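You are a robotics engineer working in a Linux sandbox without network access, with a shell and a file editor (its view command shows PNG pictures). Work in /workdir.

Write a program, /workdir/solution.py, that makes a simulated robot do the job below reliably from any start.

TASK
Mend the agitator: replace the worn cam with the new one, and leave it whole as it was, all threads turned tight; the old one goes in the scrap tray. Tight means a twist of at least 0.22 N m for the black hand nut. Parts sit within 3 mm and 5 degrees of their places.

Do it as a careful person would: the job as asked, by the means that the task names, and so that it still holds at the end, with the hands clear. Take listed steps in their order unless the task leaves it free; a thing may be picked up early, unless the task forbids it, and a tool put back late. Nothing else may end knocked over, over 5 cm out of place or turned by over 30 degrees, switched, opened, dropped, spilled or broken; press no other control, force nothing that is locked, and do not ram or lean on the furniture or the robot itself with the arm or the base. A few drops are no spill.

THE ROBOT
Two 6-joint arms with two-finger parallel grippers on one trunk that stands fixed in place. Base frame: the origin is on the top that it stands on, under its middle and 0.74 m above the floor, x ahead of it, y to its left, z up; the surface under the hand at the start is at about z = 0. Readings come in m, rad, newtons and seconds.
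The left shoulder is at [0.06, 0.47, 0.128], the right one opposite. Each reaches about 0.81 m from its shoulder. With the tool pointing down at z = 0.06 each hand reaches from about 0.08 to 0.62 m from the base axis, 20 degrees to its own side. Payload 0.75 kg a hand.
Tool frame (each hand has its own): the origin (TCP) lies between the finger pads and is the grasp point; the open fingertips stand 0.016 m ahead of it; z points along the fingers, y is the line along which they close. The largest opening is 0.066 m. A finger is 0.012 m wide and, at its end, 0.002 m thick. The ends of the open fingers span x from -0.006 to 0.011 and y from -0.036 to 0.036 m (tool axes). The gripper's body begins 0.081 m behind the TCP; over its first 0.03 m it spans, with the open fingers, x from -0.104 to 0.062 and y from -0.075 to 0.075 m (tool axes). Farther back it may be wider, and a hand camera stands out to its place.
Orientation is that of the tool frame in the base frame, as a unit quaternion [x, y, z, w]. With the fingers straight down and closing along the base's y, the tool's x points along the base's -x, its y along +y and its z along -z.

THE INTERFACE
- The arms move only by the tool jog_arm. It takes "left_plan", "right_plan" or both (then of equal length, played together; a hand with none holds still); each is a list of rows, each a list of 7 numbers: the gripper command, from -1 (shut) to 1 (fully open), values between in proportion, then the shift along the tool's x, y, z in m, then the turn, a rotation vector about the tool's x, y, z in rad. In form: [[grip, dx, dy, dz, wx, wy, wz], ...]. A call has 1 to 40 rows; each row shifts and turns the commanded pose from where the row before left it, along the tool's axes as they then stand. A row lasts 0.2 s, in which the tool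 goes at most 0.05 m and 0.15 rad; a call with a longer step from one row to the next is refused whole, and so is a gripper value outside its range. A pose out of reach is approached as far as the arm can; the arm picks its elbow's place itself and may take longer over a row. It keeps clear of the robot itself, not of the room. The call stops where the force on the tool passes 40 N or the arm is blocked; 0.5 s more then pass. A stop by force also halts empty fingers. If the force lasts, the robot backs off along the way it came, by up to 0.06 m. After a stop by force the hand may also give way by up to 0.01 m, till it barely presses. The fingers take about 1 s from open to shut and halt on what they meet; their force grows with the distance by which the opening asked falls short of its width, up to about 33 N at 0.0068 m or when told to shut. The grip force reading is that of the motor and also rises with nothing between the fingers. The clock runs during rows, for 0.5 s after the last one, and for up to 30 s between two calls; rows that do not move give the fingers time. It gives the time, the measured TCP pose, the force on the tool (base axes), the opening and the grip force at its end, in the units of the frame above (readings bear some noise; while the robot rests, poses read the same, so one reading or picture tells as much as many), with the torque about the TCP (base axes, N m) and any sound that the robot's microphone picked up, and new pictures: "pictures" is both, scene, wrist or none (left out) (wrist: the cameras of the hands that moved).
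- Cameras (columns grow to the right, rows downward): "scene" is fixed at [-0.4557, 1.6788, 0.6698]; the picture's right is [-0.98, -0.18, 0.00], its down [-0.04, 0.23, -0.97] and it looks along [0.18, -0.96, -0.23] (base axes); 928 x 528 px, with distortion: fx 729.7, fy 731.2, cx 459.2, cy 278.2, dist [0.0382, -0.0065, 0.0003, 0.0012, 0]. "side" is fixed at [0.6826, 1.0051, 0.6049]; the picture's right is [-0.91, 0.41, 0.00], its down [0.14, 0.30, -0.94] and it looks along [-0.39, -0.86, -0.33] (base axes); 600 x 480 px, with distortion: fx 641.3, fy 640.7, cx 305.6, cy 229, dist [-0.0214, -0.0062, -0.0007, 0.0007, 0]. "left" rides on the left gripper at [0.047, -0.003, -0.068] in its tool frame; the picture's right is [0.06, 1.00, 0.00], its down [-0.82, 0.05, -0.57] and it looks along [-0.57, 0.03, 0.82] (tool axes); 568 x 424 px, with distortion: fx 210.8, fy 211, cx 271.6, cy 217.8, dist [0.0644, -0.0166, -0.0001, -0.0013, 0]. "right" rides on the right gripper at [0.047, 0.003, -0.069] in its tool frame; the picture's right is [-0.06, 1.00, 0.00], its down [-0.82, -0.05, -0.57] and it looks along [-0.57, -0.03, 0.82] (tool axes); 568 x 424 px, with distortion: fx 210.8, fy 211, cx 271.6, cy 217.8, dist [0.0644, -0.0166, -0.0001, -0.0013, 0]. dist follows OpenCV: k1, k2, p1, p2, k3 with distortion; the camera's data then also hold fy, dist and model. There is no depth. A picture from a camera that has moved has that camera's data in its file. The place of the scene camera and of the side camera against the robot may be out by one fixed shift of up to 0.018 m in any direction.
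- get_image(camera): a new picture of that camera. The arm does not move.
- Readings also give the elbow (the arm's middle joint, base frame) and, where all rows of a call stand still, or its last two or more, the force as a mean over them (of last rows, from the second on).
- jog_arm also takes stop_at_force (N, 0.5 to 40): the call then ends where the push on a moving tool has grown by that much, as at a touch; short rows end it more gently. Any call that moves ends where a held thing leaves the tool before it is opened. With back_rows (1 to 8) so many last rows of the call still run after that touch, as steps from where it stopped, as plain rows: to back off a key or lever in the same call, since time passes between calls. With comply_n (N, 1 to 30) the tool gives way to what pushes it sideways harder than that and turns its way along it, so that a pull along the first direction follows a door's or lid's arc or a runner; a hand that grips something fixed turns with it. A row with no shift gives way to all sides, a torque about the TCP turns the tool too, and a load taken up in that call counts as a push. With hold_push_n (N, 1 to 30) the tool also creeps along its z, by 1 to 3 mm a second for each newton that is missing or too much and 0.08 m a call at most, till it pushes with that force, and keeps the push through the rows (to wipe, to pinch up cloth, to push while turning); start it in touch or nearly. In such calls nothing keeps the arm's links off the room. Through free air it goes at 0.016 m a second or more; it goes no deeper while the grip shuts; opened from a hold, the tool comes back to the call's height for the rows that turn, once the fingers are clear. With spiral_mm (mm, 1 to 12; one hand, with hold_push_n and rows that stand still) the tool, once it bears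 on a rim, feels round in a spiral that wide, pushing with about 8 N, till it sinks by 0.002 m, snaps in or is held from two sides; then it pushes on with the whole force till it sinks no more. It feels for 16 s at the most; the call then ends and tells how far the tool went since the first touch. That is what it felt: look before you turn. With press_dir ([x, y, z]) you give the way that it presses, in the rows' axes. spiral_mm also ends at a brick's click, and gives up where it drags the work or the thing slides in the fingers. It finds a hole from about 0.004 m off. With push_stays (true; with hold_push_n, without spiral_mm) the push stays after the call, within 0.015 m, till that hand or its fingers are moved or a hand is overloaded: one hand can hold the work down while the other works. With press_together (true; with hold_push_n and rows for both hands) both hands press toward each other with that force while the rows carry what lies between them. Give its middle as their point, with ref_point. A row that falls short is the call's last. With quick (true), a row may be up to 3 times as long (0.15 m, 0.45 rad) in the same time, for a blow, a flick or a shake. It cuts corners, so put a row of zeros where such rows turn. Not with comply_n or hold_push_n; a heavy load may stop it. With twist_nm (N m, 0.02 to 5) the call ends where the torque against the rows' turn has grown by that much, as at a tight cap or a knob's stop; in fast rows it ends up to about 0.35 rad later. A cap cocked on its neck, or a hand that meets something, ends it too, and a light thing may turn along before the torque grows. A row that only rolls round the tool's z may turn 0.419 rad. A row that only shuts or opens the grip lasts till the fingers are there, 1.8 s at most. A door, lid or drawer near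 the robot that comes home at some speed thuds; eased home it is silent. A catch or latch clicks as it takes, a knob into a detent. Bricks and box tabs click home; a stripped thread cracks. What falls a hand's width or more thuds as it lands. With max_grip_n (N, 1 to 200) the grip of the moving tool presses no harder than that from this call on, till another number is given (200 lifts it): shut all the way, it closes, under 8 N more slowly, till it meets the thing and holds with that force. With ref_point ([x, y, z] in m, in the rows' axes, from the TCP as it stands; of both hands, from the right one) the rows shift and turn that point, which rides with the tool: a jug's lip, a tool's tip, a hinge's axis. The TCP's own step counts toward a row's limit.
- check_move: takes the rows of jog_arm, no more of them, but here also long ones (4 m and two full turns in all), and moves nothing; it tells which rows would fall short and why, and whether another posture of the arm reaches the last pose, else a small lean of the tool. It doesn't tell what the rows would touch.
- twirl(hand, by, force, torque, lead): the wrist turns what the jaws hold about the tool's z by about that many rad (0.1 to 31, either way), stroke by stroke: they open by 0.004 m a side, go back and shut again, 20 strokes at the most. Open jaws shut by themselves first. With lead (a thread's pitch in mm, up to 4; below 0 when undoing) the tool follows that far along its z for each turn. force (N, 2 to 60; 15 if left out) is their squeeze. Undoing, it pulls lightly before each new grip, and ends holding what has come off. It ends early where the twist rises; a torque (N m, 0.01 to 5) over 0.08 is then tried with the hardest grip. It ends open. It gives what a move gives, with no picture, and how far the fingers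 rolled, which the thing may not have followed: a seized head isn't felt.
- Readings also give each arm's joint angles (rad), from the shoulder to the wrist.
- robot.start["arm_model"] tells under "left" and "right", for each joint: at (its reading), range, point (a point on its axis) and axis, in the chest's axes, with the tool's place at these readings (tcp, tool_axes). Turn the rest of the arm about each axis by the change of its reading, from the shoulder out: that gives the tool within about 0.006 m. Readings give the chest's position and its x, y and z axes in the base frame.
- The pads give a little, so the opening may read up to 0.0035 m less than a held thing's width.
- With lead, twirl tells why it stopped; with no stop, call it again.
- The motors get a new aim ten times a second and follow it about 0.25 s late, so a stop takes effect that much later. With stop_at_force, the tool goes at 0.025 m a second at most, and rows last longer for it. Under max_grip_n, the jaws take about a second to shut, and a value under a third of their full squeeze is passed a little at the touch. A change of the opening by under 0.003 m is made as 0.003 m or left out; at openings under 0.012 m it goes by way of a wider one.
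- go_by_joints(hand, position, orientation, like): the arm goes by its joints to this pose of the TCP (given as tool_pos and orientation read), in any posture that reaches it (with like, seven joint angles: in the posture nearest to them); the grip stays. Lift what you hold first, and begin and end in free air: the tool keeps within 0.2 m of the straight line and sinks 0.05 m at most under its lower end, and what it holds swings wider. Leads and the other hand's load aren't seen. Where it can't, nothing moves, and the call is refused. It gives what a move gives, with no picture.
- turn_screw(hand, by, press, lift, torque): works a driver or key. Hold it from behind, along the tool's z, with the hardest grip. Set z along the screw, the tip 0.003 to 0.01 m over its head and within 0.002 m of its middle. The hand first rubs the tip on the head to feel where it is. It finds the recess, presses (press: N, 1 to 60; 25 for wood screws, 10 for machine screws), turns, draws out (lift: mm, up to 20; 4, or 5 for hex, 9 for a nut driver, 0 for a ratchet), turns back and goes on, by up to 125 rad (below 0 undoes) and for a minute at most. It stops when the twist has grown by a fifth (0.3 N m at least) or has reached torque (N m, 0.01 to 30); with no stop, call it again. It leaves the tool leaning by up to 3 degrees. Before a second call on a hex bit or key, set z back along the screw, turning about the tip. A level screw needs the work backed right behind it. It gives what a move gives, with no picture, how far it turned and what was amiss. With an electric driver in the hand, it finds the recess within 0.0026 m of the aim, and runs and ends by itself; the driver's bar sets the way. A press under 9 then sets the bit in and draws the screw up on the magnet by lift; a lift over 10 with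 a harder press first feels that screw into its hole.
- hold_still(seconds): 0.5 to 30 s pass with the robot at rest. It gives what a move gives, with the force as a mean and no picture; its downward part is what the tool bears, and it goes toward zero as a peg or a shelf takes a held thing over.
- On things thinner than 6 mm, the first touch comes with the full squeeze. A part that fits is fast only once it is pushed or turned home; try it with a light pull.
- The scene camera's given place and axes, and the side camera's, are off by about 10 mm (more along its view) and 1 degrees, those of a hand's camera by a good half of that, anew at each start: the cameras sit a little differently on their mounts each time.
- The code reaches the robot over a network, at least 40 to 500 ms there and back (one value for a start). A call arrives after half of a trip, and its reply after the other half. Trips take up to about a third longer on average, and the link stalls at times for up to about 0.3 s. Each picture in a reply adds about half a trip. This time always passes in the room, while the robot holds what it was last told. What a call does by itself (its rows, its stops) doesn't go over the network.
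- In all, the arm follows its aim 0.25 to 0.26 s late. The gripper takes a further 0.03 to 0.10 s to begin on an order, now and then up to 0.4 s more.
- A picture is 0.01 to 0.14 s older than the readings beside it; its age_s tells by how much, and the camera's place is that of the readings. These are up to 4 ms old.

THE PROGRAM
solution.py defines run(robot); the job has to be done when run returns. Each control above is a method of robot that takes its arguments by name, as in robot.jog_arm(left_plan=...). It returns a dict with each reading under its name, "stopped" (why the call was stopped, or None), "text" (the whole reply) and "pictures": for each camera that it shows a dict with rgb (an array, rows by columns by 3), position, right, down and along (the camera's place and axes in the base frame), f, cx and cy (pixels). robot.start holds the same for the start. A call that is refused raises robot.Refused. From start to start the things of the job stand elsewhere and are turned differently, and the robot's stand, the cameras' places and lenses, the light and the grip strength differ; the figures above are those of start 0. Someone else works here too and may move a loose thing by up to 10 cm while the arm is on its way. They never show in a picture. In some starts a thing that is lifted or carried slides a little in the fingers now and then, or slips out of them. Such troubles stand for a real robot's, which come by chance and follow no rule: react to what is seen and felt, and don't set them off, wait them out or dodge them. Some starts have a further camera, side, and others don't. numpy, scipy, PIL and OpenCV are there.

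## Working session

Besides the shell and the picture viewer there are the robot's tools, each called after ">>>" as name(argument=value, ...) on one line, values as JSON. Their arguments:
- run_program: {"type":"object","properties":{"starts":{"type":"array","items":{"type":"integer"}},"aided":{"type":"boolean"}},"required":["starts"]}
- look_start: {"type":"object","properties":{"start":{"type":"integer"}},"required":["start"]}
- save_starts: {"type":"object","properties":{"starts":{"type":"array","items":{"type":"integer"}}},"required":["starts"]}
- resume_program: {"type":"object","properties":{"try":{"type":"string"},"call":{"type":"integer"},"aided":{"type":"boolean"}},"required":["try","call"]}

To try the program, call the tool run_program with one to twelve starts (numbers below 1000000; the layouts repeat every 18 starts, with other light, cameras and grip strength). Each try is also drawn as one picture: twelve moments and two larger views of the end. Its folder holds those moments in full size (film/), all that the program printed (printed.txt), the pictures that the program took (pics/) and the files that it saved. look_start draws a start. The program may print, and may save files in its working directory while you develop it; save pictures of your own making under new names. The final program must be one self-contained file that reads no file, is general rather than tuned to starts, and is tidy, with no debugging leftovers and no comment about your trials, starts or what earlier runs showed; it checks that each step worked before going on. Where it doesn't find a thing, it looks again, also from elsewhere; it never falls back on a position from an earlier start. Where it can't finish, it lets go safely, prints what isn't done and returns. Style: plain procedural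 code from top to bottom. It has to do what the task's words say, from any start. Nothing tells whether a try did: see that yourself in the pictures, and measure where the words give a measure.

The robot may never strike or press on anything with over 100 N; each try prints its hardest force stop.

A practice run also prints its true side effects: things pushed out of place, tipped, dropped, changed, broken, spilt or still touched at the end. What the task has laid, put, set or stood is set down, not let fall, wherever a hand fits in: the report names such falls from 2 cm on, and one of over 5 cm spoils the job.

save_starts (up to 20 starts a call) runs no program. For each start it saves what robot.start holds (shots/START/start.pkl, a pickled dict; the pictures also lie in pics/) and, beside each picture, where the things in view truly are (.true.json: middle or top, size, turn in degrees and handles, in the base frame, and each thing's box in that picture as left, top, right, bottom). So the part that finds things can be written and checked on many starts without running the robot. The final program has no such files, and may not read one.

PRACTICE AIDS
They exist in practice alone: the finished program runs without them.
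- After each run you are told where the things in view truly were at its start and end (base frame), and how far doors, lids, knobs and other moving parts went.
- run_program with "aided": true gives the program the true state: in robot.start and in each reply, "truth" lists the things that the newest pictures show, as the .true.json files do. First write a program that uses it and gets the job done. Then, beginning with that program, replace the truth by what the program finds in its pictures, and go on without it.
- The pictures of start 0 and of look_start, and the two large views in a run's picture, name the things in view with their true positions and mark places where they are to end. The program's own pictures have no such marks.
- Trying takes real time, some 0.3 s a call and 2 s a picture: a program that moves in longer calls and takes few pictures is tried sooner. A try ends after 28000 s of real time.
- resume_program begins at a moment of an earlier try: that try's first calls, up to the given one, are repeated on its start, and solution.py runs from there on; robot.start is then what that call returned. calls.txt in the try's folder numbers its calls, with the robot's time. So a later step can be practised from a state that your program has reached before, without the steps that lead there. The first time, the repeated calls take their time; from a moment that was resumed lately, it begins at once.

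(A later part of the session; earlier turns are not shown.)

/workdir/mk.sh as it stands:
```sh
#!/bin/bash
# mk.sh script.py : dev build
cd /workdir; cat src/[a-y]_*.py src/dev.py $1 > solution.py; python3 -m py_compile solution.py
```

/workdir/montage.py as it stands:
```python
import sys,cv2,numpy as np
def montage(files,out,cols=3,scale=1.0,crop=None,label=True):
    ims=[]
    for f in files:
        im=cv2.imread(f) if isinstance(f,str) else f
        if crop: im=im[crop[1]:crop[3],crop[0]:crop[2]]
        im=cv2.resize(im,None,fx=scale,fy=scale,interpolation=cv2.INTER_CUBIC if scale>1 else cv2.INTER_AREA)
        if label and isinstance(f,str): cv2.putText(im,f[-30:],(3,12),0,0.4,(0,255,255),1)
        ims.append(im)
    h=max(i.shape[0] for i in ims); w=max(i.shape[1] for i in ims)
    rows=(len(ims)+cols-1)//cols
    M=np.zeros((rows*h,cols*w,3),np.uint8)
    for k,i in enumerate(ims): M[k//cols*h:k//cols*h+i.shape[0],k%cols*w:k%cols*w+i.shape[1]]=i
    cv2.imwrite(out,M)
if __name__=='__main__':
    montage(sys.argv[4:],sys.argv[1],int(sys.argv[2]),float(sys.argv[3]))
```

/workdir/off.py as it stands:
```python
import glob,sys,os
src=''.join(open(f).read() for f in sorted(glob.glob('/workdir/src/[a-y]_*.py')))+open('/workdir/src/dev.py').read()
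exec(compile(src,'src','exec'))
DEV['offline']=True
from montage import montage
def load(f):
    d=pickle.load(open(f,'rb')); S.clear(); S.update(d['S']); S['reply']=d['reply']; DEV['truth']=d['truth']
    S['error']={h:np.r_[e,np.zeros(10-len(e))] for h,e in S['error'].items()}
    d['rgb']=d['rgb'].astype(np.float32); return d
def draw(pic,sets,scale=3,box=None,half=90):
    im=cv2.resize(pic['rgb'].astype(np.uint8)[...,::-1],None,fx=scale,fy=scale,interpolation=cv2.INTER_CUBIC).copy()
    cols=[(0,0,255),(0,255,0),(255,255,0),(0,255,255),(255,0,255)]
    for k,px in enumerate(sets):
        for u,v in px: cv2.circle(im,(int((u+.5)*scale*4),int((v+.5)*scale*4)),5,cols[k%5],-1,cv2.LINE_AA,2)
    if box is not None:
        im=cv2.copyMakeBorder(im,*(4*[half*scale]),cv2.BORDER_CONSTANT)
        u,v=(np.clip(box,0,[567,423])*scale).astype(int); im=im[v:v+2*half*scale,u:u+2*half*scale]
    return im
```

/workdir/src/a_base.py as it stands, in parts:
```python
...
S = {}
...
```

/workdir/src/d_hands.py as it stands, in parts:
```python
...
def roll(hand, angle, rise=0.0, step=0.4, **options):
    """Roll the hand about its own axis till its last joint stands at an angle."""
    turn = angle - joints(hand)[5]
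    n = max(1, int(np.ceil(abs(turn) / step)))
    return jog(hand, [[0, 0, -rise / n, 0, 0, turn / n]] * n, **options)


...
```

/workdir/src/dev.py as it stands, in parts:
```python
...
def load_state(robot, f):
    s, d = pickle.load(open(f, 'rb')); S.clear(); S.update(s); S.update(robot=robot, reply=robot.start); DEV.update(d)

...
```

```bash
cd /workdir; grep -v -E "creep|shut right.*nut" runs/018_start0/dbg.txt | sed -n '19,200p' | cut -c1-230
```

```text
[24 28s] ===== put_aside right cap
[31 40s] hold left [223.61 -27.72 102.38] z [ 17.7  -54.24] yaw -71.961 F [-1.1, 4.0, 2.5] Tz 0.010 w 47.400 32.100 
[32 43s] pressed left [223.92 -28.63 102.54] z [ 17.75 -54.46] yaw -71.954 F [-3.1, 7.2, 16.1] Tz -0.040 w 47.400 32.800 
[41 54s] stack right (array([220.22, -25.32,   0.57]), array([-0.06, -0.07]), np.float64(0.9), 215) base:[219, -30, 96] y-53 t0
[46 59s] shut right [218.99 -26.92 210.07] z [-1.16 -2.07] yaw 70.076 F [1.5, 3.7, -0.6] Tz 0.050 w 54.900 15.300 cap:[219, -30, 201] y-53 t0 | base:[219, -30, 96] y-53 t0
[51 64s]    >> jog_arm {} ['heard: pop']
[54 66s] held cap [-2.98 -0.83 34.7 ] [-1.98  0.8 ] 0.613 76 [42.   64.92 83.45]
[57 71s]    >> jog_arm {'stop_at_force': 4} ["stopped in row 7 (right hand): the force on the tool changed by as much as was asked; the commanded pose now lies on the row's line, as far along as the tool got"]
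[57 71s] set down 3.036
[61 75s] see cap (array([ 120.16, -146.1 ,    0.18]), array([0.05, 0.01]), np.float64(0.93), 151, array([48.15, 73.18, 95.09])) cap:[117, -148, 20] y-41 t0
[62 78s] ===== put_aside right nut
[71 90s] stack right (array([220.  , -26.93,  -0.01]), array([-0.05, -0.06]), np.float64(0.73), 212) base:[219, -31, 96] y-53 t0
[123 173s] pull 14.423 [-2.9, -5.5, -3.0] nut:[219, -31, 192] y52 t2
[129 179s] held nut [-1.26 -0.28 25.49] [0.98 1.04] 0.848 78 [48.75 49.58 48.61]
[132 184s]    >> jog_arm {'stop_at_force': 4} ["stopped in row 6 (right hand): the force on the tool changed by as much as was asked; the commanded pose now lies on the row's line, as far along as the tool got"]
[132 184s] set down 0.625
[136 188s] see nut (array([ 186.16, -212.56,    0.19]), array([-0.02, -0.23]), np.float64(0.64), 77, array([65.55, 66.61, 66.74])) nut:[182, -216, 11] y-116 t0
[137 191s] ===== put_aside right ring
[145 201s] stack right (array([220.33, -27.12,   0.11]), array([-0.01, -0.08]), np.float64(0.74), 186) base:[219, -31, 96] y-53 t0
[155 210s] shut right [220.74 -27.71 168.1 ] z [-1.17 -0.5 ] yaw 69.813 F [0.6, 4.2, 1.6] Tz -0.020 w 46.900 22.800 ring:[219, -32, 153] y-53 t0 | base:[219, -31, 96] y-53 t0
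[166 218s] held ring [-0.55 -0.09 20.78] [ 1.56 -0.15] 0.696 78 [136.81 139.6  139.41]
[169 224s]    >> jog_arm {'stop_at_force': 4} ["stopped in row 7 (right hand): the force on the tool changed by as much as was asked; the commanded pose now lies on the row's line, as far along as the tool got"]
[169 224s] set down -0.004
[173 228s] see ring (array([ 109.87, -234.48,   -1.08]), array([-0.22, -0.66]), np.float64(0.83), 105, array([179.09, 183.87, 183.09])) ring:[105, -237, 6] y-44 t0
[174 231s] ===== scrap right worn cam
[183 241s] stack right (array([220.26, -27.49,   0.02]), array([-0.03, -0.03]), np.float64(0.76), 249) base:[219, -31, 96] y-53 t0
[195 252s] shut right [220.31 -27.93 147.02] z [-1.17  0.32] yaw 69.715 F [1.3, 5.7, 6.6] Tz 0.010 w 45.000 23.100 worn cam:[219, -31, 136] y-53 t0 | base:[219, -31, 96] y-53 t0
[210 263s] held worn cam [-0.7   0.08 21.82] [0.76 1.34] 0.638 74 [106.41  92.61  68.05]
[213 269s]    >> jog_arm {'stop_at_force': 4} ["stopped in row 7 (right hand): the force on the tool changed by as much as was asked; the commanded pose now lies on the row's line, as far along as the tool got"]
[213 269s] set down 0.838
[217 273s] see worn cam (array([ 309.12, -275.16,    5.94]), array([-0.08, -0.13]), np.float64(0.89), 117, array([117.01, 101.7 ,  72.92])) worn cam:[304, -281, 16] y-95 t0
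[218 276s] ===== mount left new cam
[219 277s] eased left [224.19 -31.79 102.27] z [ 17.68 -54.49] yaw -72.025 F [-1.1, -1.2, 10.2] Tz 0.050 w 47.300 32.500 
[220 278s] opened left [222.39 -27.04  83.3 ] z [ 17.51 -54.37] yaw -72.166 F [-1.2, -1.1, 1.5] Tz 0.030 w 66.000 0.000 
[226 291s] see new cam (array([299.48, 287.05,   1.25]), array([-0.09,  0.04]), np.float64(0.82), 112, array([ 91.95, 165.01, 106.67])) new cam:[295, 285, 16] y-90 t0
[230 297s] see new cam (array([297.88, 287.6 ,   5.  ]), array([0.15, 0.16]), np.float64(0.72), 95, array([ 82.81, 150.04,  95.06])) new cam:[295, 285, 16] y-90 t0
[238 304s] shut left [296.59 287.9   27.41] z [ 6.12 -5.2 ] yaw -38.512 F [1.1, -1.8, 4.0] Tz 0.000 w 40.900 22.700 new cam:[296, 285, 16] y-90 t0 | base:[219, -31, 96] y-53 t0
[240 306s] held new cam [ 0.54  0.18 22.28] [-7.5 -0. ] 0.541 59 [ 84.38 133.19  92.24]
[242 309s] held new cam [ 0.44  0.11 22.39] [-7.08 -0.08] 0.676 73 [ 61.93 124.69  73.6 ]
[242 309s] stack left None base:[219, -31, 96] y-53 t0
[242 309s] line up 206.049 [ 23.8  -79.66  -0.11] 1.230
[247 316s] held new cam [ 0.45  0.18 22.33] [-6.93 -0.35] 0.583 63 [ 57.35 114.56  68.79]
[247 316s] stack left (array([224.44, -29.01,  -0.11]), array([ 0.16, -0.32]), np.float64(0.8), 118) base:[219, -31, 96] y-53 t0
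[247 316s] line up 202.258 [-1.17  1.12  0.01] 0.507
[276 341s] seated new cam [-0.57 -0.06 -0.53] [-0.19  0.14] 0.636 new cam:[219, -32, 136] y-122 t0 | base:[219, -31, 96] y-53 t0
[277 345s] ===== mount right ring
[284 358s] hold left [224.32 -30.92 100.57] z [ 17.59 -54.28] yaw -72.071 F [-1.6, 2.5, 1.5] Tz 0.020 w 47.500 33.300 
[285 360s] pressed left [225.02 -33.11 100.5 ] z [ 17.81 -54.43] yaw -71.890 F [-2.9, 6.8, 15.8] Tz -0.020 w 47.500 32.500 
[289 365s] see ring (array([ 109.44, -234.09,   -4.2 ]), array([-0.09, -0.26]), np.float64(0.86), 113, array([195.98, 200.43, 199.42])) ring:[105, -237, 6] y-44 t0
[294 373s] see ring (array([ 110.12, -234.28,   -0.85]), array([-0.21, -0.82]), np.float64(0.84), 106, array([173.77, 177.69, 176.92])) ring:[105, -237, 6] y-44 t0
[302 380s] shut right [ 109.7  -235.7    19.58] z [-0.74  0.14] yaw 77.844 F [0.4, 0.5, 4.0] Tz -0.060 w 46.700 22.400 ring:[105, -238, 6] y-44 t0 | base:[220, -34, 96] y-53 t0
[304 381s] held ring [-1.06 -0.25 18.89] [ 1.07 -0.14] 0.766 85 [136.32 139.62 138.75]
[306 384s] held ring [-2.53 -0.34 18.8 ] [ 0.99 -0.02] 0.688 75 [116.56 120.42 119.74]
[306 384s] stack right None base:[220, -34, 96] y-53 t0
[306 384s] line up 207.568 [27.29 74.41  0.18] 0.286
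[310 389s] held ring [-2.36 -0.36 18.49] [0.91 0.56] 0.725 79 [120.91 124.05 124.01]
[310 389s] stack right (array([221.19, -29.45,  -0.17]), array([-0.1 , -0.31]), np.float64(0.76), 146) base:[220, -34, 96] y-53 t0
[310 389s] line up 203.393 [ 0.82 -1.53 -0.01] 0.712
[335 409s] seated ring [0.87 0.82 0.19] [ 0.18 -0.06] 0.646 ring:[220, -34, 153] y-48 t0 | base:[220, -34, 96] y-53 t0
[336 413s] ===== mount right nut
[340 417s] see nut (array([ 185.5 , -212.56,   -0.79]), array([-0.28, -0.63]), np.float64(0.83), 103, array([65.67, 66.16, 66.16])) nut:[182, -216, 11] y-116 t0
[345 425s] see nut (array([ 186.29, -212.64,    0.99]), array([-0.21, -0.86]), np.float64(0.75), 90, array([65.66, 66.7 , 66.45])) nut:[182, -216, 11] y-116 t0
[355 434s] held nut [-0.98 -0.08 23.75] [ 1.09 -0.01] 0.813 74 [44.7  45.79 44.86]
[357 436s] held nut [-1.   -0.07 23.8 ] [ 1.   -0.03] 0.824 75 [47.62 48.42 47.7 ]
[357 436s] stack right (array([221.5 , -29.73,   0.14]), array([0.09, 0.15]), np.float64(0.84), 105) base:[220, -34, 96] y-53 t0
[357 436s] line up 205.338 [23.4  76.63 -0.24] 0.816
[361 442s] held nut [-0.85 -0.04 23.56] [ 0.64 -0.07] 0.670 61 [45.13 45.54 45.35]
[361 442s] stack right (array([221.49, -29.82,  -0.23]), array([ 0.08, -0.1 ]), np.float64(0.76), 140) base:[220, -34, 96] y-53 t0
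[361 442s] line up 202.560 [-0.85 -0.76 -0.  ] 0.950
[383 466s] stroke 0 2.852 0.097 nut:[220, -34, 176] y-78 t0 | base:[220, -34, 96] y-53 t0
[391 480s] stroke 1 2.852 0.065 nut:[220, -34, 175] y-47 t0 | base:[220, -34, 96] y-53 t0
[396 492s] stroke 2 2.847 0.116 nut:[220, -34, 173] y-19 t0 | base:[220, -34, 96] y-53 t0
[403 506s] stroke 3 2.854 0.104 nut:[220, -34, 172] y13 t0 | base:[220, -34, 96] y-53 t0
[408 517s] stroke 4 2.847 0.122 nut:[220, -34, 171] y48 t0 | base:[220, -34, 96] y-53 t0
[416 531s] stroke 5 2.854 0.149 nut:[220, -34, 170] y83 t0 | base:[220, -34, 96] y-53 t0
[423 543s]    >> jog_arm {'twist_nm': 0.2} ['stopped in row 16 (right hand): the torque grew by the amount asked; the commanded pose is now the measured one']
[423 543s] stroke 6 0.574 -0.575 nut:[221, -34, 169] y-110 t0 | base:[221, -34, 96] y-53 t0
[423 543s] tighten 0.574 -0.575
[424 544s] tighten 0.599 0.527
[432 550s] seated nut [ 0.17 -0.06  0.74] [-0.25 -0.79] 0.706 nut:[221, -34, 169] y-110 t0 | base:[221, -34, 96] y-53 t0
[433 554s] ===== mount right cap
[437 558s] see cap (array([ 119.99, -144.89,   -4.79]), array([0.05, 0.16]), np.float64(0.52), 86, array([ 56.28,  83.99, 107.35])) cap:[117, -148, 20] y-41 t0
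[440 562s] see cap None cap:[117, -148, 20] y-41 t0
[442 564s] see cap (array([ 119.92, -144.71,   -4.88]), array([-0.09,  0.32]), np.float64(0.53), 88, array([ 59.44,  86.97, 109.73])) cap:[117, -148, 20] y-41 t0
[447 573s] see cap (array([ 122.14, -143.46,   -3.1 ]), array([-0.3 ,  0.53]), np.float64(0.45), 72, array([45.44, 68.43, 87.18])) cap:[117, -148, 20] y-41 t0
[451 578s] see cap (array([ 120.34, -145.93,    0.7 ]), array([ 0.07, -0.17]), np.float64(0.97), 154, array([45.74, 70.63, 89.25])) cap:[117, -148, 20] y-41 t0
[456 584s] see cap (array([ 120.28, -146.05,    0.76]), array([ 0.03, -0.05]), np.float64(0.92), 147, array([46.94, 70.32, 90.85])) cap:[117, -148, 20] y-41 t0
[463 591s] shut right [ 120.41 -146.62   28.68] z [-0.34  0.17] yaw 79.200 F [-0.6, 2.0, 6.9] Tz 0.010 w 54.700 15.900 cap:[117, -148, 20] y-41 t0 | base:[221, -35, 96] y-53 t0
[465 592s] held cap [-1.   -0.27 27.21] [0.31 0.2 ] 0.843 97 [35.31 58.33 75.9 ]
[467 595s] held cap [-0.97 -0.18 27.2 ] [0.19 0.01] 0.798 91 [37.69 61.3  80.82]
[467 595s] stack right None base:[221, -35, 96] y-53 t0
[467 595s] line up 210.513 [27.18 74.74 -0.03] 0.784
[472 602s] held cap [-0.92 -0.17 27.28] [0.04 0.02] 0.757 87 [34.81 57.14 76.27]
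[472 602s] stack right None base:[221, -35, 96] y-52 t0
[472 602s] line up 202.165 [-2.46 -0.23 -0.  ] 0.229
[475 606s] held cap [-0.88 -0.2  27.27] [0.01 0.08] 0.746 85 [35.02 56.85 74.44]
[475 606s] stack right (array([221.04, -32.23,  -0.9 ]), array([-1.26, -2.11]), np.float64(0.69), 114) base:[221, -35, 96] y-52 t0
[475 606s] line up 201.977 [-6.02 -9.82 -0.49] 2.584
[480 614s] held cap [-1.12 -0.09 27.08] [ 0.99 -0.16] 0.739 85 [33.1  53.74 71.26]
[480 614s] stack right None base:[221, -35, 96] y-52 t0
[480 614s] line up 204.790 [-1.02  0.44 -0.01] 0.875
[491 625s] press 14 181.471 [-1.6, -5.9, 16.4] cap:[213, -53, 203] y-37 t40 | base:[221, -35, 96] y-52 t0
[492 627s] press 22 173.437 [-2.1, -3.1, 19.8] cap:[212, -54, 202] y-36 t40 | base:[221, -35, 96] y-52 t0
[493 629s] press 29 111.464 [-3.1, -6.6, 5.6] cap:[202, -77, 145] y-24 t90 | base:[221, -35, 96] y-52 t0
[507 640s] TROUBLE mount right cap the cap is not seen in its place
```

```bash
cd /workdir && grep -v -E "creep|shut right.*nut|>> jog_arm \{'stop_at" runs/018_start5/dbg.txt | sed -n '19,200p' | cut -c1-200 | sed 's/array//g; s/np.float64//g'; echo; grep -v -E "creep" runs/018_start13/dbg.txt | sed -n '19,200p' | cut -c1-230 | sed 's/array//g; s/np.float64//g' | head -32
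```

```text
[24 34s] ===== put_aside right cap
[32 50s] hold left [ 182.73 -115.59  102.07] z [ 11.49 -55.87] yaw -78.408 F [-1.0, 5.1, 2.3] Tz -0.220 w 46.800 33.400 
[33 53s] pressed left [ 182.95 -117.01  101.77] z [ 11.45 -56.11] yaw -78.472 F [-1.7, 6.6, 14.8] Tz 0.080 w 46.800 32.900 
[41 63s] stack right (([ 178.02, -113.81,    1.4 ]), ([-0.04, -0.2 ]), (0.94), 223) base:[180, -116, 96] y-79 t0
[48 71s] shut right [ 177.88 -114.86  210.68] z [-0.24 -0.25] yaw 71.849 F [-0.9, -2.6, 1.9] Tz 0.040 w 53.600 16.400 cap:[180, -116, 201] y-79 t0 | base:[180, -116, 96] y-79 t0
[52 75s]    >> jog_arm {} ['heard: pop']
[57 80s] held cap [-0.62 -0.03 28.79] [ 1.82 -0.19] 0.723 81 [31.88 52.72 64.91]
[60 86s] set down 0.651
[64 90s] see cap (([ 102.71, -253.78,    0.38]), ([0.37, 0.07]), (0.98), 155, ([45.49, 68.61, 86.15])) cap:[103, -254, 20] y-71 t0
[65 93s] ===== put_aside right nut
[73 104s] stack right (([ 178.13, -115.95,    1.02]), ([-0.15, -0.49]), (0.51), 142) base:[180, -117, 96] y-79 t0
[75 106s] stack right (([ 178.52, -115.43,    1.14]), ([-0.06, -0.06]), (0.66), 189) base:[180, -117, 96] y-79 t0
[77 109s] stack right (([ 178.26, -115.82,    0.88]), ([-0.03, -0.06]), (0.7), 199) base:[180, -117, 96] y-79 t0
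[125 200s] pull 8.010 [1.2, 2.1, -3.9] nut:[180, -118, 185] y25 t1
[132 208s] held nut [-2.45  0.21 25.56] [ 1.48 -0.  ] 0.842 80 [48.53 47.49 46.06]
[135 214s] set down -0.109
[139 219s] see nut (([  30.79, -184.12,   -0.64]), ([ 0.03, -0.21]), (0.65), 79, ([77.08, 78.1 , 77.29])) nut:[31, -184, 11] y-117 t0
[140 223s] ===== put_aside right ring
[149 236s] stack right (([ 178.89, -115.42,    1.  ]), ([-0.02, -0.09]), (0.75), 177) base:[181, -117, 96] y-78 t0
[158 246s] shut right [ 178.7  -116.23  168.84] z [-0.08  0.13] yaw 71.387 F [-0.8, -0.4, 2.5] Tz -0.040 w 45.400 22.200 ring:[181, -118, 153] y-78 t0 | base:[181, -117, 96] y-78 t0
[171 258s] held ring [-0.25  0.   21.17] [ 1.31 -1.23] 0.615 67 [129.45 132.12 131.2 ]
[174 264s] set down -0.744
[178 269s] see ring (([  12.59, -259.73,   -1.32]), ([ 0.14, -0.46]), (0.86), 107, ([167.94, 172.89, 174.39])) ring:[12, -260, 6] y-45 t0
[179 273s] ===== scrap right worn cam
[188 285s] stack right (([ 178.97, -115.64,    1.15]), ([-0.  , -0.13]), (0.75), 234) base:[181, -117, 96] y-78 t0
[200 298s] shut right [ 179.47 -115.47  148.38] z [-0.97  0.07] yaw 71.333 F [0.9, 1.5, 3.6] Tz -0.030 w 40.000 21.800 worn cam:[181, -117, 136] y-78 t0 | base:[181, -117, 96] y-78 t0
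[216 313s] held worn cam [ 0.28 -0.02 22.71] [1.46 0.34] 0.585 62 [93.71 80.76 57.37]
[219 320s] set down 1.071
[223 324s] see worn cam (([ 263.08, -325.96,    6.42]), ([-0.51, -0.21]), (0.85), 111, ([136.19, 117.44,  83.77])) worn cam:[263, -328, 16] y-113 t0
[224 327s] ===== mount left new cam
[225 328s] eased left [ 183.97 -118.83  101.19] z [ 11.41 -56.14] yaw -78.511 F [0.3, -0.8, 11.3] Tz 0.000 w 46.800 32.000 
[226 329s] opened left [ 184.22 -114.     77.85] z [ 11.77 -55.9 ] yaw -78.107 F [1.2, -0.9, 1.3] Tz -0.030 w 65.900 0.000 
[232 345s] see new cam (([247.86, 234.53,  -1.37]), ([0.05, 0.11]), (0.87), 119, ([ 85.68, 155.66,  95.62])) new cam:[245, 235, 16] y-90 t0
[235 350s] see new cam (([247.77, 236.14,   2.97]), ([-0.62,  0.19]), (0.71), 96, ([ 77.91, 139.04,  86.87])) new cam:[245, 235, 16] y-90 t0
[243 359s] shut left [244.7  239.91  25.46] z [ 21.17 -17.32] yaw -39.548 F [-0.5, -0.8, 3.3] Tz 0.020 w 41.000 22.100 new cam:[246, 236, 16] y-90 t0 | base:[181, -117, 96] y-78 t0
[245 360s] held new cam [ 6.18 -0.73 20.21] [-27.44   1.34] 0.561 60 [ 82.85 130.29  87.36]
[247 364s] held new cam [ 5.67 -0.1  21.61] [-26.51   0.35] 0.574 62 [ 63.68 116.07  71.55]
[247 364s] stack left None base:[181, -117, 96] y-78 t0
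[247 364s] line up 201.230 [  9.56 -76.47  -0.15] 2.037
[252 373s] held new cam [ 5.71 -0.05 21.62] [-26.52   0.4 ] 0.611 66 [ 59.29 109.63  66.75]
[252 373s] stack left (([ 183.52, -117.01,   -1.12]), ([0.05, 0.01]), (0.84), 121) base:[181, -117, 96] y-78 t0
[252 373s] line up 205.898 [ 0.95  1.15 -0.  ] 0.171
[282 404s] seated new cam [-0.6   0.82  0.38] [-0.42  0.45] 0.585 new cam:[181, -117, 136] y-128 t0 | base:[180, -117, 96] y-79 t0
[283 409s] ===== mount right ring
[291 425s] hold left [ 183.59 -116.78  101.6 ] z [ 11.32 -55.95] yaw -78.588 F [-0.3, 5.5, 1.6] Tz 0.010 w 47.200 32.700 
[292 428s] pressed left [ 183.88 -117.77  101.18] z [ 11.52 -56.11] yaw -78.399 F [-1.7, 5.4, 13.5] Tz -0.160 w 47.200 32.800 
[296 432s] see ring (([  11.57, -259.18,   -4.91]), ([ 0.1, -0.2]), (0.85), 112, ([166.55, 171.45, 172.03])) ring:[12, -260, 6] y-45 t0
[301 442s] see ring (([  12.89, -259.6 ,   -0.71]), ([ 0.37, -0.68]), (0.86), 107, ([159.43, 163.83, 163.88])) ring:[12, -260, 6] y-45 t0
[309 451s] shut right [  14.   -259.22   20.35] z [ 0.62 -0.62] yaw 102.922 F [0.0, 1.2, 5.5] Tz -0.050 w 45.000 22.300 ring:[14, -259, 6] y-44 t0 | base:[181, -117, 96] y-78 t0
[311 452s] held ring [-0.1  -0.02 20.68] [ 1.05 -0.01] 0.692 74 [101.62 103.94 101.06]
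[313 455s] held ring [-0.17  0.14 20.62] [ 1.7  -1.78] 0.657 71 [132.91 136.07 135.22]
[313 455s] stack right None base:[181, -118, 96] y-78 t0
[313 455s] line up 201.069 [28.97 74.59  0.37] 2.519
[318 464s] held ring [ 0.04  0.11 20.32] [ 1.22 -0.53] 0.713 77 [123.58 126.26 125.25]
[318 464s] stack right (([ 178.88, -115.69,    0.77]), ([-0.09, -0.27]), (0.76), 127) base:[181, -118, 96] y-78 t0
[318 464s] line up 203.409 [ 0.65 -1.83 -0.01] 1.097
[346 492s] seated ring [-0.14  0.69  0.39] [-0.06  0.42] 0.621 ring:[181, -117, 153] y-75 t0 | base:[181, -118, 96] y-78 t0
[347 495s] ===== mount right nut
[351 500s] see nut (([  29.99, -184.07,   -1.98]), ([ 0.13, -0.72]), (0.84), 103, ([80.38, 81.11, 80.08])) nut:[31, -184, 11] y-117 t0
[356 509s] see nut (([  30.87, -184.38,   -0.24]), ([ 0.28, -0.85]), (0.7), 84, ([68.59, 69.28, 68.71])) nut:[31, -184, 11] y-117 t0
[366 520s] held nut [-0.89  0.16 23.58] [0.91 0.38] 0.789 75 [34.5  33.39 32.13]
[368 522s] held nut [-0.93  0.16 23.55] [1.08 0.07] 0.761 70 [49.35 49.01 47.07]
[368 522s] stack right (([ 179.44, -115.35,    0.98]), ([-0.16, -0.14]), (0.87), 106) base:[181, -118, 96] y-78 t0
[368 522s] line up 201.332 [26.36 76.7   0.25] 1.200
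[372 529s] held nut [-0.81  0.15 23.19] [ 1.25 -0.04] 0.731 68 [50.71 50.68 48.12]
[372 529s] stack right (([ 179.2 , -115.87,    0.95]), ([-0.19, -0.15]), (0.71), 128) base:[181, -118, 96] y-78 t0
[372 529s] line up 203.627 [-0.3 -0.6 -0. ] 0.247
[397 561s] stroke 0 2.843 0.124 nut:[181, -118, 176] y-110 t0 | base:[181, -118, 96] y-78 t0
[405 577s] stroke 1 2.841 0.089 nut:[181, -119, 175] y-78 t0 | base:[181, -119, 96] y-79 t0
[413 593s] stroke 2 2.855 0.086 nut:[181, -119, 173] y-49 t0 | base:[181, -119, 96] y-79 t0
[418 606s] stroke 3 2.847 0.095 nut:[181, -119, 172] y-17 t0 | base:[181, -119, 96] y-79 t0
[425 620s] stroke 4 2.852 0.085 nut:[181, -118, 171] y17 t0 | base:[181, -118, 96] y-79 t0
[430 633s] stroke 5 2.854 0.108 nut:[181, -118, 170] y52 t0 | base:[181, -118, 96] y-79 t0
[435 644s]    >> jog_arm {'twist_nm': 0.2} ['stopped in row 15 (right hand): the torque grew by the amount asked; the commanded pose is now the measured one']
[435 644s] stroke 6 0.531 -0.809 nut:[181, -118, 169] y-142 t0 | base:[181, -118, 96] y-79 t0
[435 644s] tighten 0.531 -0.809
[436 645s] tighten 0.567 0.373
[437 646s] tighten 0.635 0.673
[445 653s] seated nut [ 0.5  -0.48  0.11] [-0.35 -0.96] 0.697 nut:[181, -118, 169] y-142 t0 | base:[181, -118, 96] y-79 t0
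[446 657s] ===== mount right cap
[450 661s] see cap (([ 102.38, -252.18,   -5.54]), ([-0.18,  0.63]), (0.51), 84, ([ 54.47,  81.2 , 101.81])) cap:[103, -254, 20] y-71 t0
[454 668s] see cap None cap:[103, -254, 20] y-71 t0
[456 671s] see cap (([ 102.53, -252.06,   -5.21]), ([0.1 , 0.56]), (0.53), 88, ([ 55.94,  83.12, 104.71])) cap:[103, -254, 20] y-71 t0
[460 678s] see cap None cap:[103, -254, 20] y-71 t0
[462 680s] see cap (([ 102.61, -252.07,   -5.81]), ([-0.13,  0.71]), (0.53), 88, ([ 57.11,  84.28, 107.33])) cap:[103, -254, 20] y-71 t0
[465 685s] see cap (([ 104.04, -249.18,   -7.47]), ([-0.26, -0.82]), (0.51), 80, ([39.35, 61.03, 78.33])) cap:[103, -254, 20] y-71 t0
[472 694s] shut right [ 103.42 -249.35   21.38] z [-0.08  0.4 ] yaw 79.219 F [-0.9, 0.6, 5.0] Tz 0.040 w 53.600 15.300 cap:[102, -254, 20] y-71 t0 | base:[181, -118, 96] y-79 t0
[474 695s] TROUBLE mount right cap the cap does not lie well in the fingers

[24 30s] ===== put_aside left cap
[32 45s] hold right [257.93  25.36 102.66] z [21.28 52.93] yaw 68.135 F [-1.9, -4.7, 1.9] Tz -0.200 w 47.500 32.800 
[33 47s] pressed right [259.33  27.97 102.64] z [21.33 53.14] yaw 68.141 F [-3.7, -6.3, 14.6] Tz -0.350 w 47.500 32.300 
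[42 60s] stack left (([270.87,  28.62,   0.36]), ([ 0.07, -0.01]), (0.85), 212) base:[262, 28, 96] y-88 t0
[44 62s] stack left (([270.57,  28.8 ,   0.19]), ([ 0.11, -0.04]), (0.84), 210) base:[262, 28, 96] y-88 t0
[49 67s] shut left [271.19  29.06 209.12] z [ 0.1  -0.72] yaw -64.495 F [3.3, -8.1, 3.2] Tz 0.020 w 55.000 15.700 cap:[262, 28, 201] y-88 t0 | base:[262, 28, 96] y-88 t0
[52 70s]    >> jog_arm {} ['heard: pop']
[56 72s] held cap [-0.88  0.3  29.02] [-0.38 -1.02] 0.791 91 [39.53 63.94 83.73]
[59 78s]    >> jog_arm {'stop_at_force': 4} ["stopped in row 7 (left hand): the force on the tool changed by as much as was asked; the commanded pose now lies on the row's line, as far along as the tool got"]
[59 78s] set down 0.607
[63 82s] see cap (([108.08, 142.44,   0.63]), ([-0.04,  0.2 ]), (0.8), 130, ([50.57, 79.15, 99.33])) cap:[100, 142, 20] y-105 t0
[64 85s] ===== put_aside left nut
[73 98s] stack left (([270.09,  30.47,  -0.18]), ([ 0.08, -0.1 ]), (0.77), 226) base:[262, 30, 96] y-87 t0
[84 109s] shut left [271.18  29.57 187.85] z [-1.17  0.98] yaw 135.027 F [-0.7, 2.4, -0.3] Tz 0.000 w 31.900 33.500 nut:[262, 30, 169] y-87 t0 | base:[262, 30, 96] y-87 t0
[92 116s] shut left [269.74  32.07 182.88] z [-1.34  1.91] yaw 118.079 F [-1.3, 1.6, 0.8] Tz 0.080 w 31.400 33.300 nut:[262, 30, 169] y-96 t0 | base:[262, 30, 96] y-87 t0
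[97 121s] shut left [270.82  30.14 187.22] z [-0.54  1.45] yaw 117.958 F [1.4, -2.8, 0.1] Tz 0.040 w 31.400 33.000 nut:[262, 30, 169] y-96 t0 | base:[262, 30, 96] y-87 t0
[101 125s] shut left [271.01  29.55 187.12] z [-0.5  1.3] yaw 117.953 F [1.5, -3.7, 1.4] Tz 0.010 w 31.400 33.300 nut:[262, 30, 169] y-96 t0 | base:[262, 30, 96] y-87 t0
[105 129s] shut left [270.42  30.63 187.36] z [-0.68  1.67] yaw 117.794 F [-1.9, 3.4, 0.3] Tz 0.100 w 31.400 33.000 nut:[262, 30, 169] y-96 t0 | base:[262, 30, 96] y-87 t0
[112 136s] shut left [271.23  29.12 190.87] z [-0.39  1.24] yaw 117.851 F [-1.5, 2.1, 0.8] Tz -0.010 w 31.400 32.800 nut:[262, 30, 169] y-96 t0 | base:[262, 30, 96] y-87 t0
[117 140s] shut left [271.13  29.52 190.95] z [-0.4   1.24] yaw 117.851 F [-2.4, 5.3, 0.3] Tz 0.030 w 31.400 32.900 nut:[262, 30, 169] y-96 t0 | base:[262, 30, 96] y-87 t0
[119 142s] pull 0.003 [-2.3, 4.3, -12.4] nut:[262, 30, 169] y-96 t0
[126 149s] shut left [270.47  30.8  190.96] z [-0.97  1.84] yaw 117.959 F [-0.6, 1.9, -0.1] Tz 0.020 w 31.400 33.100 nut:[262, 30, 169] y-96 t0 | base:[262, 30, 96] y-87 t0
[128 151s] pull 0.104 [-3.1, 7.8, -15.9] nut:[262, 30, 169] y-96 t0
[135 157s] shut left [270.99  29.77 193.05] z [-0.97  1.84] yaw 117.956 F [0.1, 2.1, 0.0] Tz 0.030 w 31.400 33.100 nut:[262, 30, 169] y-96 t0 | base:[262, 30, 96] y-87 t0
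[137 159s] pull 0.179 [-4.3, 8.8, -18.6] nut:[262, 30, 169] y-96 t0
[141 163s] shut left [271.    29.64 193.18] z [-1.06  2.15] yaw 117.950 F [-1.2, 1.9, -0.1] Tz -0.010 w 31.400 32.500 nut:[262, 30, 169] y-96 t0 | base:[262, 30, 96] y-87 t0
[143 165s] pull 0.087 [-3.9, 7.4, -14.2] nut:[262, 30, 169] y-96 t0
[148 170s] shut left [270.59  30.62 191.02] z [-1.47  3.05] yaw 117.889 F [1.7, -1.3, 0.1] Tz 0.060 w 31.400 33.100 nut:[262, 30, 169] y-96 t0 | base:[262, 30, 96] y-87 t0
[150 172s] pull 0.144 [-4.1, 8.0, -18.7] nut:[262, 30, 169] y-96 t0
[157 179s] shut left [271.    29.51 191.34] z [-1.47  3.05] yaw 117.888 F [-0.3, 1.0, -0.1] Tz 0.000 w 31.400 32.700 nut:[262, 30, 169] y-96 t0 | base:[262, 30, 96] y-87 t0
[159 180s] pull 0.109 [-4.6, 9.5, -16.3] nut:[262, 30, 169] y-96 t0
[166 188s] shut left [270.46  30.95 194.78] z [-2.02  3.49] yaw 117.994 F [1.2, 2.3, -0.6] Tz 0.120 w 31.400 33.300 nut:[262, 30, 169] y-96 t0 | base:[262, 30, 96] y-87 t0
```

```bash
cd /workdir && sed -n '80,95p' runs/018_start13/calls.txt | cut -c1-300; grep -E "^\[(8[0-9]|9[0-7]) " runs/018_start13/dbg.txt | cut -c1-200; python3 - <<'EOF'
import pickle
s,d=pickle.load(open('/workdir/runs/018_start13/state_64.pkl','rb'))
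for h in ('left','right'): print(s['model'][h]['range'], s['model'][h]['at'])
EOF
grep -E "^\[(47[5-9]|48[0-9]|49[0-1]) " runs/018_start0/dbg.txt | grep creep;  grep -E "^\[(2[4-7][0-9]) " runs/018_start5/dbg.txt | grep creep
```

```text
80 105.4 s jog_arm
81 106.2 s jog_arm
82 107.0 s jog_arm
83 107.8 s jog_arm
84 108.8 s jog_arm
85 109.8 s jog_arm
86 110.6 s jog_arm
87 111.6 s jog_arm
88 112.4 s jog_arm
89 113.2 s jog_arm
90 114.0 s jog_arm
91 114.8 s jog_arm
92 116.0 s jog_arm
93 116.8 s jog_arm
94 117.8 s jog_arm
95 118.6 s jog_arm
[84 109s] shut left [271.18  29.57 187.85] z [-1.17  0.98] yaw 135.027 F [-0.7, 2.4, -0.3] Tz 0.000 w 31.900 33.500 nut:[262, 30, 169] y-87 t0 | base:[262, 30, 96] y-87 t0
[92 116s] shut left [269.74  32.07 182.88] z [-1.34  1.91] yaw 118.079 F [-1.3, 1.6, 0.8] Tz 0.080 w 31.400 33.300 nut:[262, 30, 169] y-96 t0 | base:[262, 30, 96] y-87 t0
[97 121s] shut left [270.82  30.14 187.22] z [-0.54  1.45] yaw 117.958 F [1.4, -2.8, 0.1] Tz 0.040 w 31.400 33.000 nut:[262, 30, 169] y-96 t0 | base:[262, 30, 96] y-87 t0
[[-3.05433, 3.05433], [-1.81514, 1.22173], [0.0, 0.0], [0.03491, 3.10669], [-3.05433, 3.05433], [-1.8326, 2.19911], [-3.05433, 3.05433]] [0.86272, 0.1103, 0.00017, 1.07163, -0.0007, 1.97938, 0.85975]
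[[-3.05433, 3.05433], [-1.81514, 1.22173], [0.0, 0.0], [0.03491, 3.10669], [-3.05433, 3.05433], [-1.8326, 2.19911], [-3.05433, 3.05433]] [1.07634, 0.6086, 0.0, 0.392, 0.00087, 2.16438, 1.06832]
[483 616s]      creep 194.7 [-0.63  0.74] lag 0.0 [0.64 0.39] Fz 1.400
[484 617s]      creep 193.9 [0.66 1.09] lag 2.2 [0.29 0.29] Fz 1.600
[485 618s]      creep 193.8 [0.65 1.16] lag 5.0 [-0.12  0.28] Fz 7.000
[486 618s]      creep 192.5 [-0.66  1.2 ] lag 6.8 [0.12 0.72] Fz 10.600
[487 619s]      creep 189.5 [-2.78  1.1 ] lag 6.7 [0.53 0.73] Fz 8.900
[488 620s]      creep 184.7 [-4.37  1.8 ] lag 0.0 [0.81 0.92] Fz 10.100
[489 621s]      creep 183.9 [-3.95  1.48] lag 2.2 [0.24 0.94] Fz 10.400
[490 622s]      creep 183.2 [-3.77  1.25] lag 4.5 [0.34 1.01] Fz 10.700
[240 355s]      creep 20.7 [-0.54  0.36] lag 1.7 [-26.9    0.07] Fz 2.800
[241 356s]      creep 15.9 [-0.62 -0.38] lag 2.8 [-26.85   0.16] Fz 2.800
[242 357s]      creep 14.2 [-0.42 -1.38] lag 2.3 [-27.24   0.15] Fz 1.500
[255 376s]      creep 198.6 [ 0.39 -0.66] lag 2.0 [-26.1    0.86] Fz 1.700
[256 377s]      creep 190.5 [ 1.06 -0.4 ] lag 0.0 [-25.94   0.85] Fz 2.100
[257 378s]      creep 181.9 [0.06 0.16] lag 0.0 [-25.56   0.67] Fz 1.400
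[258 379s]      creep 176.5 [0.34 0.48] lag 0.0 [-25.54   0.5 ] Fz 2.700
[259 380s]      creep 170.7 [0.34 0.47] lag 0.0 [-25.4    0.52] Fz 1.700
[260 381s]      creep 161.3 [-0.64  0.04] lag 0.0 [-24.95   0.57] Fz 1.300
[261 382s]      creep 161.5 [-0.21 -0.18] lag 1.8 [-25.25   0.55] Fz 2.600
[262 383s]      creep 158.3 [-0.39 -0.12] lag 0.4 [-25.09   0.55] Fz 1.900
[263 384s]      creep 157.0 [0.43 0.05] lag 1.7 [-25.25   0.55] Fz 1.200
[264 385s]      creep 152.9 [0.04 0.04] lag 0.6 [-25.25   0.55] Fz 1.000
[265 386s]      creep 148.8 [-0.02  0.18] lag 0.0 [-25.22   0.41] Fz 1.800
[266 387s]      creep 148.2 [0.05 0.3 ] lag 2.4 [-25.22   0.41] Fz 1.300
[267 388s]      creep 143.7 [-0.11  0.45] lag 0.9 [-25.22   0.41] Fz 0.600
[268 389s]      creep 141.9 [0.11 0.19] lag 2.1 [-25.22   0.41] Fz 1.700
[269 390s]      creep 137.1 [-0.19  0.27] lag 0.3 [-25.31   0.46] Fz 2.000
[270 391s]      creep 134.3 [-0.12  0.27] lag 0.5 [-25.31   0.46] Fz 1.600
[271 392s]      creep 133.1 [-0.21  0.38] lag 2.3 [-25.39   0.39] Fz 1.100
[272 393s]      creep 131.0 [-0.34  0.44] lag 3.2 [-25.38   0.41] Fz 1.900
[274 396s]      creep 149.0 [-3.1 -2. ] lag 6.6 [-24.49   0.32] Fz -2.500
[275 397s]      creep 163.6 [-0.33 -2.57] lag 0.0 [-25.16   0.33] Fz -2.700
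[276 398s]      creep 173.2 [ 0.05 -1.01] lag 2.3 [-25.41  -0.05] Fz -2.900
[277 399s]      creep 188.7 [-0.35  0.85] lag 0.0 [-25.44  -0.56] Fz -2.900
[278 400s]      creep 202.2 [0.42 0.93] lag 0.0 [-25.97  -0.53] Fz -4.200
[279 401s]      creep 222.1 [-0.6  -0.97] lag 0.0 [-26.4   -0.01] Fz -4.700
```

View /workdir/runs/018_start13/film.png

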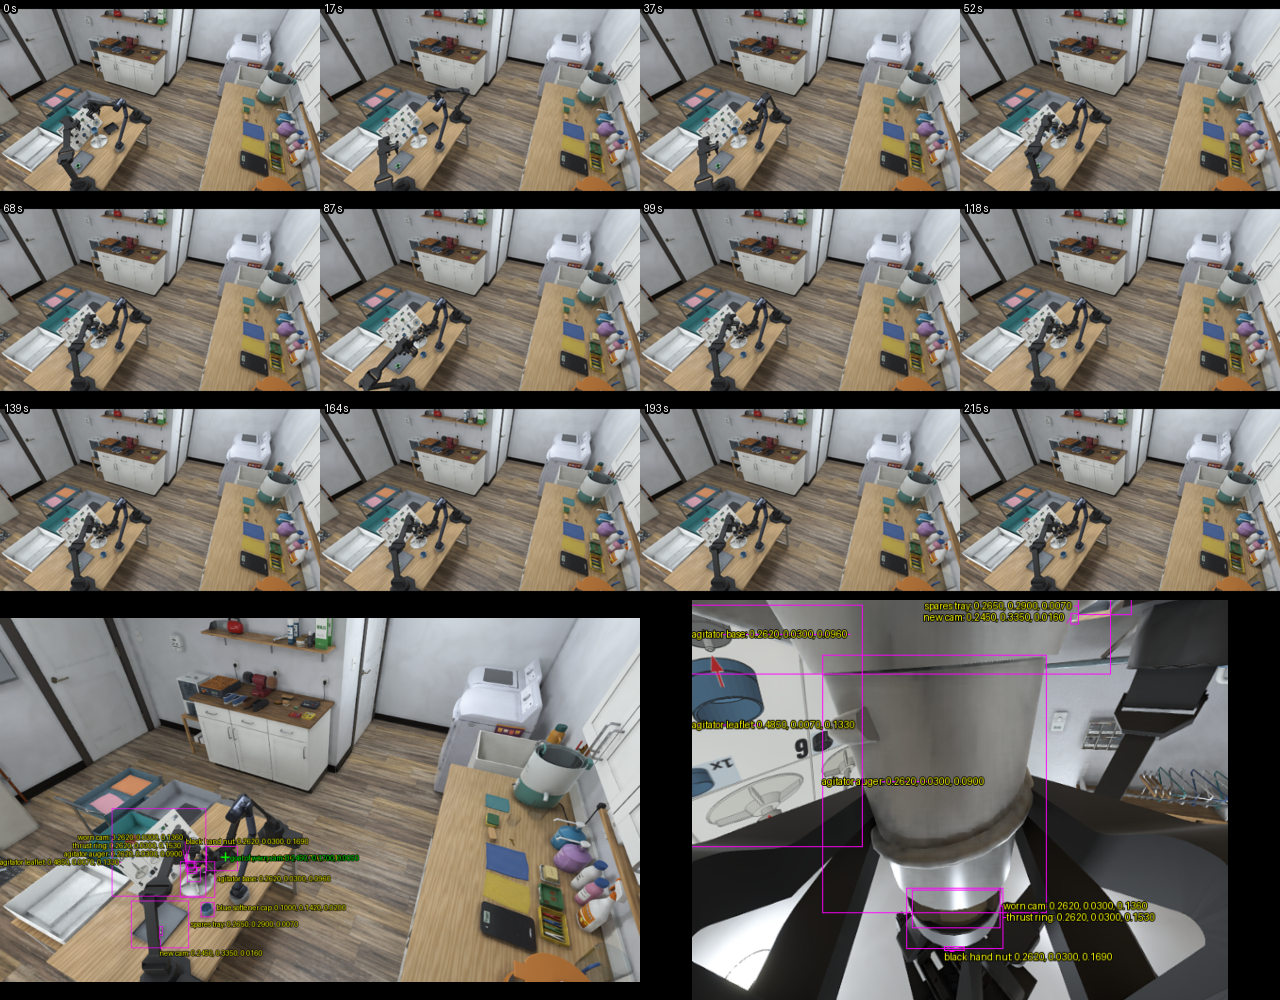

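```bash
cd /workdir && sed -n '72,80p' runs/018_start13/calls.txt | cut -c1-300; grep -E "^\[(7[3-9]|8[0-4]) " runs/018_start13/dbg.txt | cut -c1-200; cat > g1.py <<'EOF'
def run(robot):
    load_state(robot,'/workdir/runs/018_start13/state_64.pkl')
    h='left'; S['grip'][h]=-1
    print(robot.start['text'])
    r=roll(h,2.05,step=.2); print(r['text'])
    r=roll(h,-2.85); print(r['text'])
EOF
./mk.sh g1.py
```

```text
72 97.7 s jog_arm
73 97.8 s get_image
74 98.8 s jog_arm
75 99.6 s jog_arm
76 100.4 s jog_arm
77 101.2 s jog_arm
78 102.0 s jog_arm
79 103.2 s jog_arm
80 105.4 s jog_arm
[73 98s] stack left (array([270.09,  30.47,  -0.18]), array([ 0.08, -0.1 ]), np.float64(0.77), 226) base:[262, 30, 96] y-87 t0
[74 99s]      creep 203.3 [ 0.5  -0.45] lag 0.0 [0.62 0.09] Fz 1.500
[75 100s]      creep 194.4 [ 0.58 -0.36] lag 0.0 [0.87 0.06] Fz 3.000
[76 100s]      creep 185.4 [-0.3   0.09] lag 0.0 [ 1.35 -0.26] Fz 2.300
[77 101s]      creep 177.8 [-0.24 -0.28] lag 0.0 [ 1.61 -0.28] Fz 2.600
[78 102s]      creep 172.7 [-0.57 -0.19] lag 0.0 [ 1.76 -0.25] Fz 2.100
[84 109s] shut left [271.18  29.57 187.85] z [-1.17  0.98] yaw 135.027 F [-0.7, 2.4, -0.3] Tz 0.000 w 31.900 33.500 nut:[262, 30, 169] y-87 t0 | base:[262, 30, 96] y-87 t0
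```

>>> resume_program(try="runs/018_start13", call=84, aided=true)

```text
start 13: the program ran to its end; ended at 111 s after 2 calls; force stops 0; side effects: agitator auger is still touched; agitator nut is still touched; picture: runs/019_start13/film.png
truly, at the start (base frame, m): agitator base middle [0.26, 0.025, 0.096], turned -89.0 degrees; agitator auger middle [0.26, 0.025, 0.09], turned -89.0 degrees; new cam middle [0.245, 0.335, 0.016], turned -90.0 degrees; thrust ring middle [0.26, 0.025, 0.153], turned -89.0 degrees; black hand nut middle [0.26, 0.025, 0.169], turned -89.0 degrees; blue softener cap middle [0.26, 0.025, 0.201], turned -89.0 degrees; worn cam middle [0.26, 0.025, 0.136], turned -89.0 degrees; scrap tray top [0.245, -0.17, 0.005], turned -110.0 degrees; agitator leaflet middle [0.485, 0.007, 0.133], turned -88.0 degrees; scrap tray middle [0.245, -0.17, 0.015], turned -110.0 degrees; spares tray middle [0.265, 0.29, 0.007], turned -90.0 degrees
truly, at the end (base frame, m): agitator base middle [0.262, 0.03, 0.096], turned -87.0 degrees; agitator auger middle [0.262, 0.03, 0.09], turned -87.0 degrees; new cam middle [0.245, 0.335, 0.016], turned -90.0 degrees; thrust ring middle [0.262, 0.03, 0.153], turned -87.0 degrees; black hand nut middle [0.262, 0.03, 0.169], turned -96.0 degrees; blue softener cap middle [0.1, 0.142, 0.02], turned -105.0 degrees; worn cam middle [0.262, 0.03, 0.136], turned -87.0 degrees; scrap tray top [0.245, -0.17, 0.005], turned -110.0 degrees; agitator leaflet middle [0.485, 0.007, 0.133], turned -88.0 degrees; scrap tray middle [0.245, -0.17, 0.015], turned -110.0 degrees; spares tray middle [0.265, 0.29, 0.007], turned -90.0 degrees
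649]
right_tool_pos: [0.2606, 0.0315, 0.102]
right_orientation: [-0.403, 0.58, 0.38, 0.597]
right_force: [-1.0, -0.5, 15.3]
right_mean force: [-0.96, -1.19, 16.22]
right_still pressing with: 15
right_torque: [-0.13, -0.06, 0.0]
right_grip_width: 0.0475
right_grasp_force: 31.8
right_joint angles: [1.201, 0.494, 0.0, 2.14, 0.031, -1.065, -0.056]
right_elbow: [0.131, -0.2888, 0.3638]
left joints allow a turn about the tool's z of: [0.175, -5.76]
chest position: [0.0001, 0.0, 0.128]
chest axes: [[1.0, 0.0, 0.0001], [0.0, 1.0, 0.0], [-0.0001, 0.0, 1.0]]
clock: 109.8
left_tool_pos: [0.2679, 0.0386, 0.1887]
left_orientation: [0.874, -0.485, -0.03, -0.016]
left_force: [1.0, -4.0, 0.2]
left_torque: [0.06, 0.06, 0.55]
left_grip_width: 0.0314
left_grasp_force: 33.1
left_joint angles: [1.119, 0.489, 0.0, 1.005, 0.007, 1.714, -3.037]
left_elbow: [0.1442, 0.296, 0.3649]
left hand out of reach, approached as far as the arm can: row 2 (row 2: joint 6 at its end (1 is at the shoulder); short by 0.002 m and 0.087 rad)
right_tool_pos: [0.2606, 0.0314, 0.1019]
right_orientation: [-0.403, 0.58, 0.38, 0.597]
right_force: [-0.6, 0.7, 16.5]
right_still pressing with: 15
right_torque: [-0.21, 0.14, -0.24]
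right_grip_width: 0.0475
right_grasp_force: 32.0
right_joint angles: [1.201, 0.494, 0.0, 2.14, 0.031, -1.065, -0.056]
right_elbow: [0.131, -0.2881, 0.3641]
left joints allow a turn about the tool's z of: [0.0, -6.109]
chest position: [0.0001, 0.0, 0.128]
chest axes: [[1.0, 0.0, 0.0001], [0.0, 1.0, 0.0], [-0.0001, 0.0, 1.0]]
clock: 110.6
left_tool_pos: [0.2679, 0.0385, 0.1887]
left_orientation: [0.873, -0.487, -0.03, -0.016]
left_force: [0.3, -3.2, -0.2]
left_torque: [0.01, 0.08, 0.46]
left_grip_width: 0.0312
left_grasp_force: 32.6
left_joint angles: [1.119, 0.489, 0.0, 1.005, 0.007, 1.714, -3.039]
left_elbow: [0.1442, 0.296, 0.3649]
left hand out of reach, approached as far as the arm can: row 1 (row 1: joint 6 at its end (1 is at the shoulder); short by 0.001 m and 0.192 rad)
right_tool_pos: [0.2606, 0.0314, 0.1019]
right_orientation: [-0.403, 0.58, 0.38, 0.597]
right_force: [-1.5, -1.5, 15.3]
right_still pressing with: 15
right_torque: [-0.23, -0.09, -0.33]
right_grip_width: 0.0475
right_grasp_force: 32.1
right_joint angles: [1.201, 0.494, 0.0, 2.14, 0.031, -1.065, -0.056]
right_elbow: [0.131, -0.2881, 0.3641]
left joints allow a turn about the tool's z of: [0.0, -6.109]
chest position: [0.0001, 0.0, 0.128]
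chest axes: [[1.0, 0.0, 0.0001], [0.0, 1.0, 0.0], [-0.0001, 0.0, 1.0]]
```

```bash
cd /workdir && cat > t4.py <<'EOF'
exec(open('off.py').read())
def by_call(run,call):
    for f in sorted(glob.glob(run+'/p*.pkl')):
        if pickle.load(open(f,'rb'))['calls']==call: return f
def shown(run,call,scale=2,box=None,half=100):
    f=by_call(run,call); pic=load(f); sets=[]
    try:
        with open(f[:-3]+'fit','rb') as g:
            while True: sets.append(pickle.load(g)[0])
    except Exception: pass
    return pic,sets
if __name__=='__main__':
    ims=[]
    for run,call in (('runs/018_start0',437),('runs/018_start0',440),('runs/018_start0',456),('runs/018_start0',467),('runs/018_start0',472),('runs/018_start0',475)):
        pic,sets=shown(run,call)
        ims.append(draw(pic,[],scale=2)[:640,240:860])
    montage(ims,'v/a.png',3,1)
EOF
python3 t4.py
```

```text
(no output)
```

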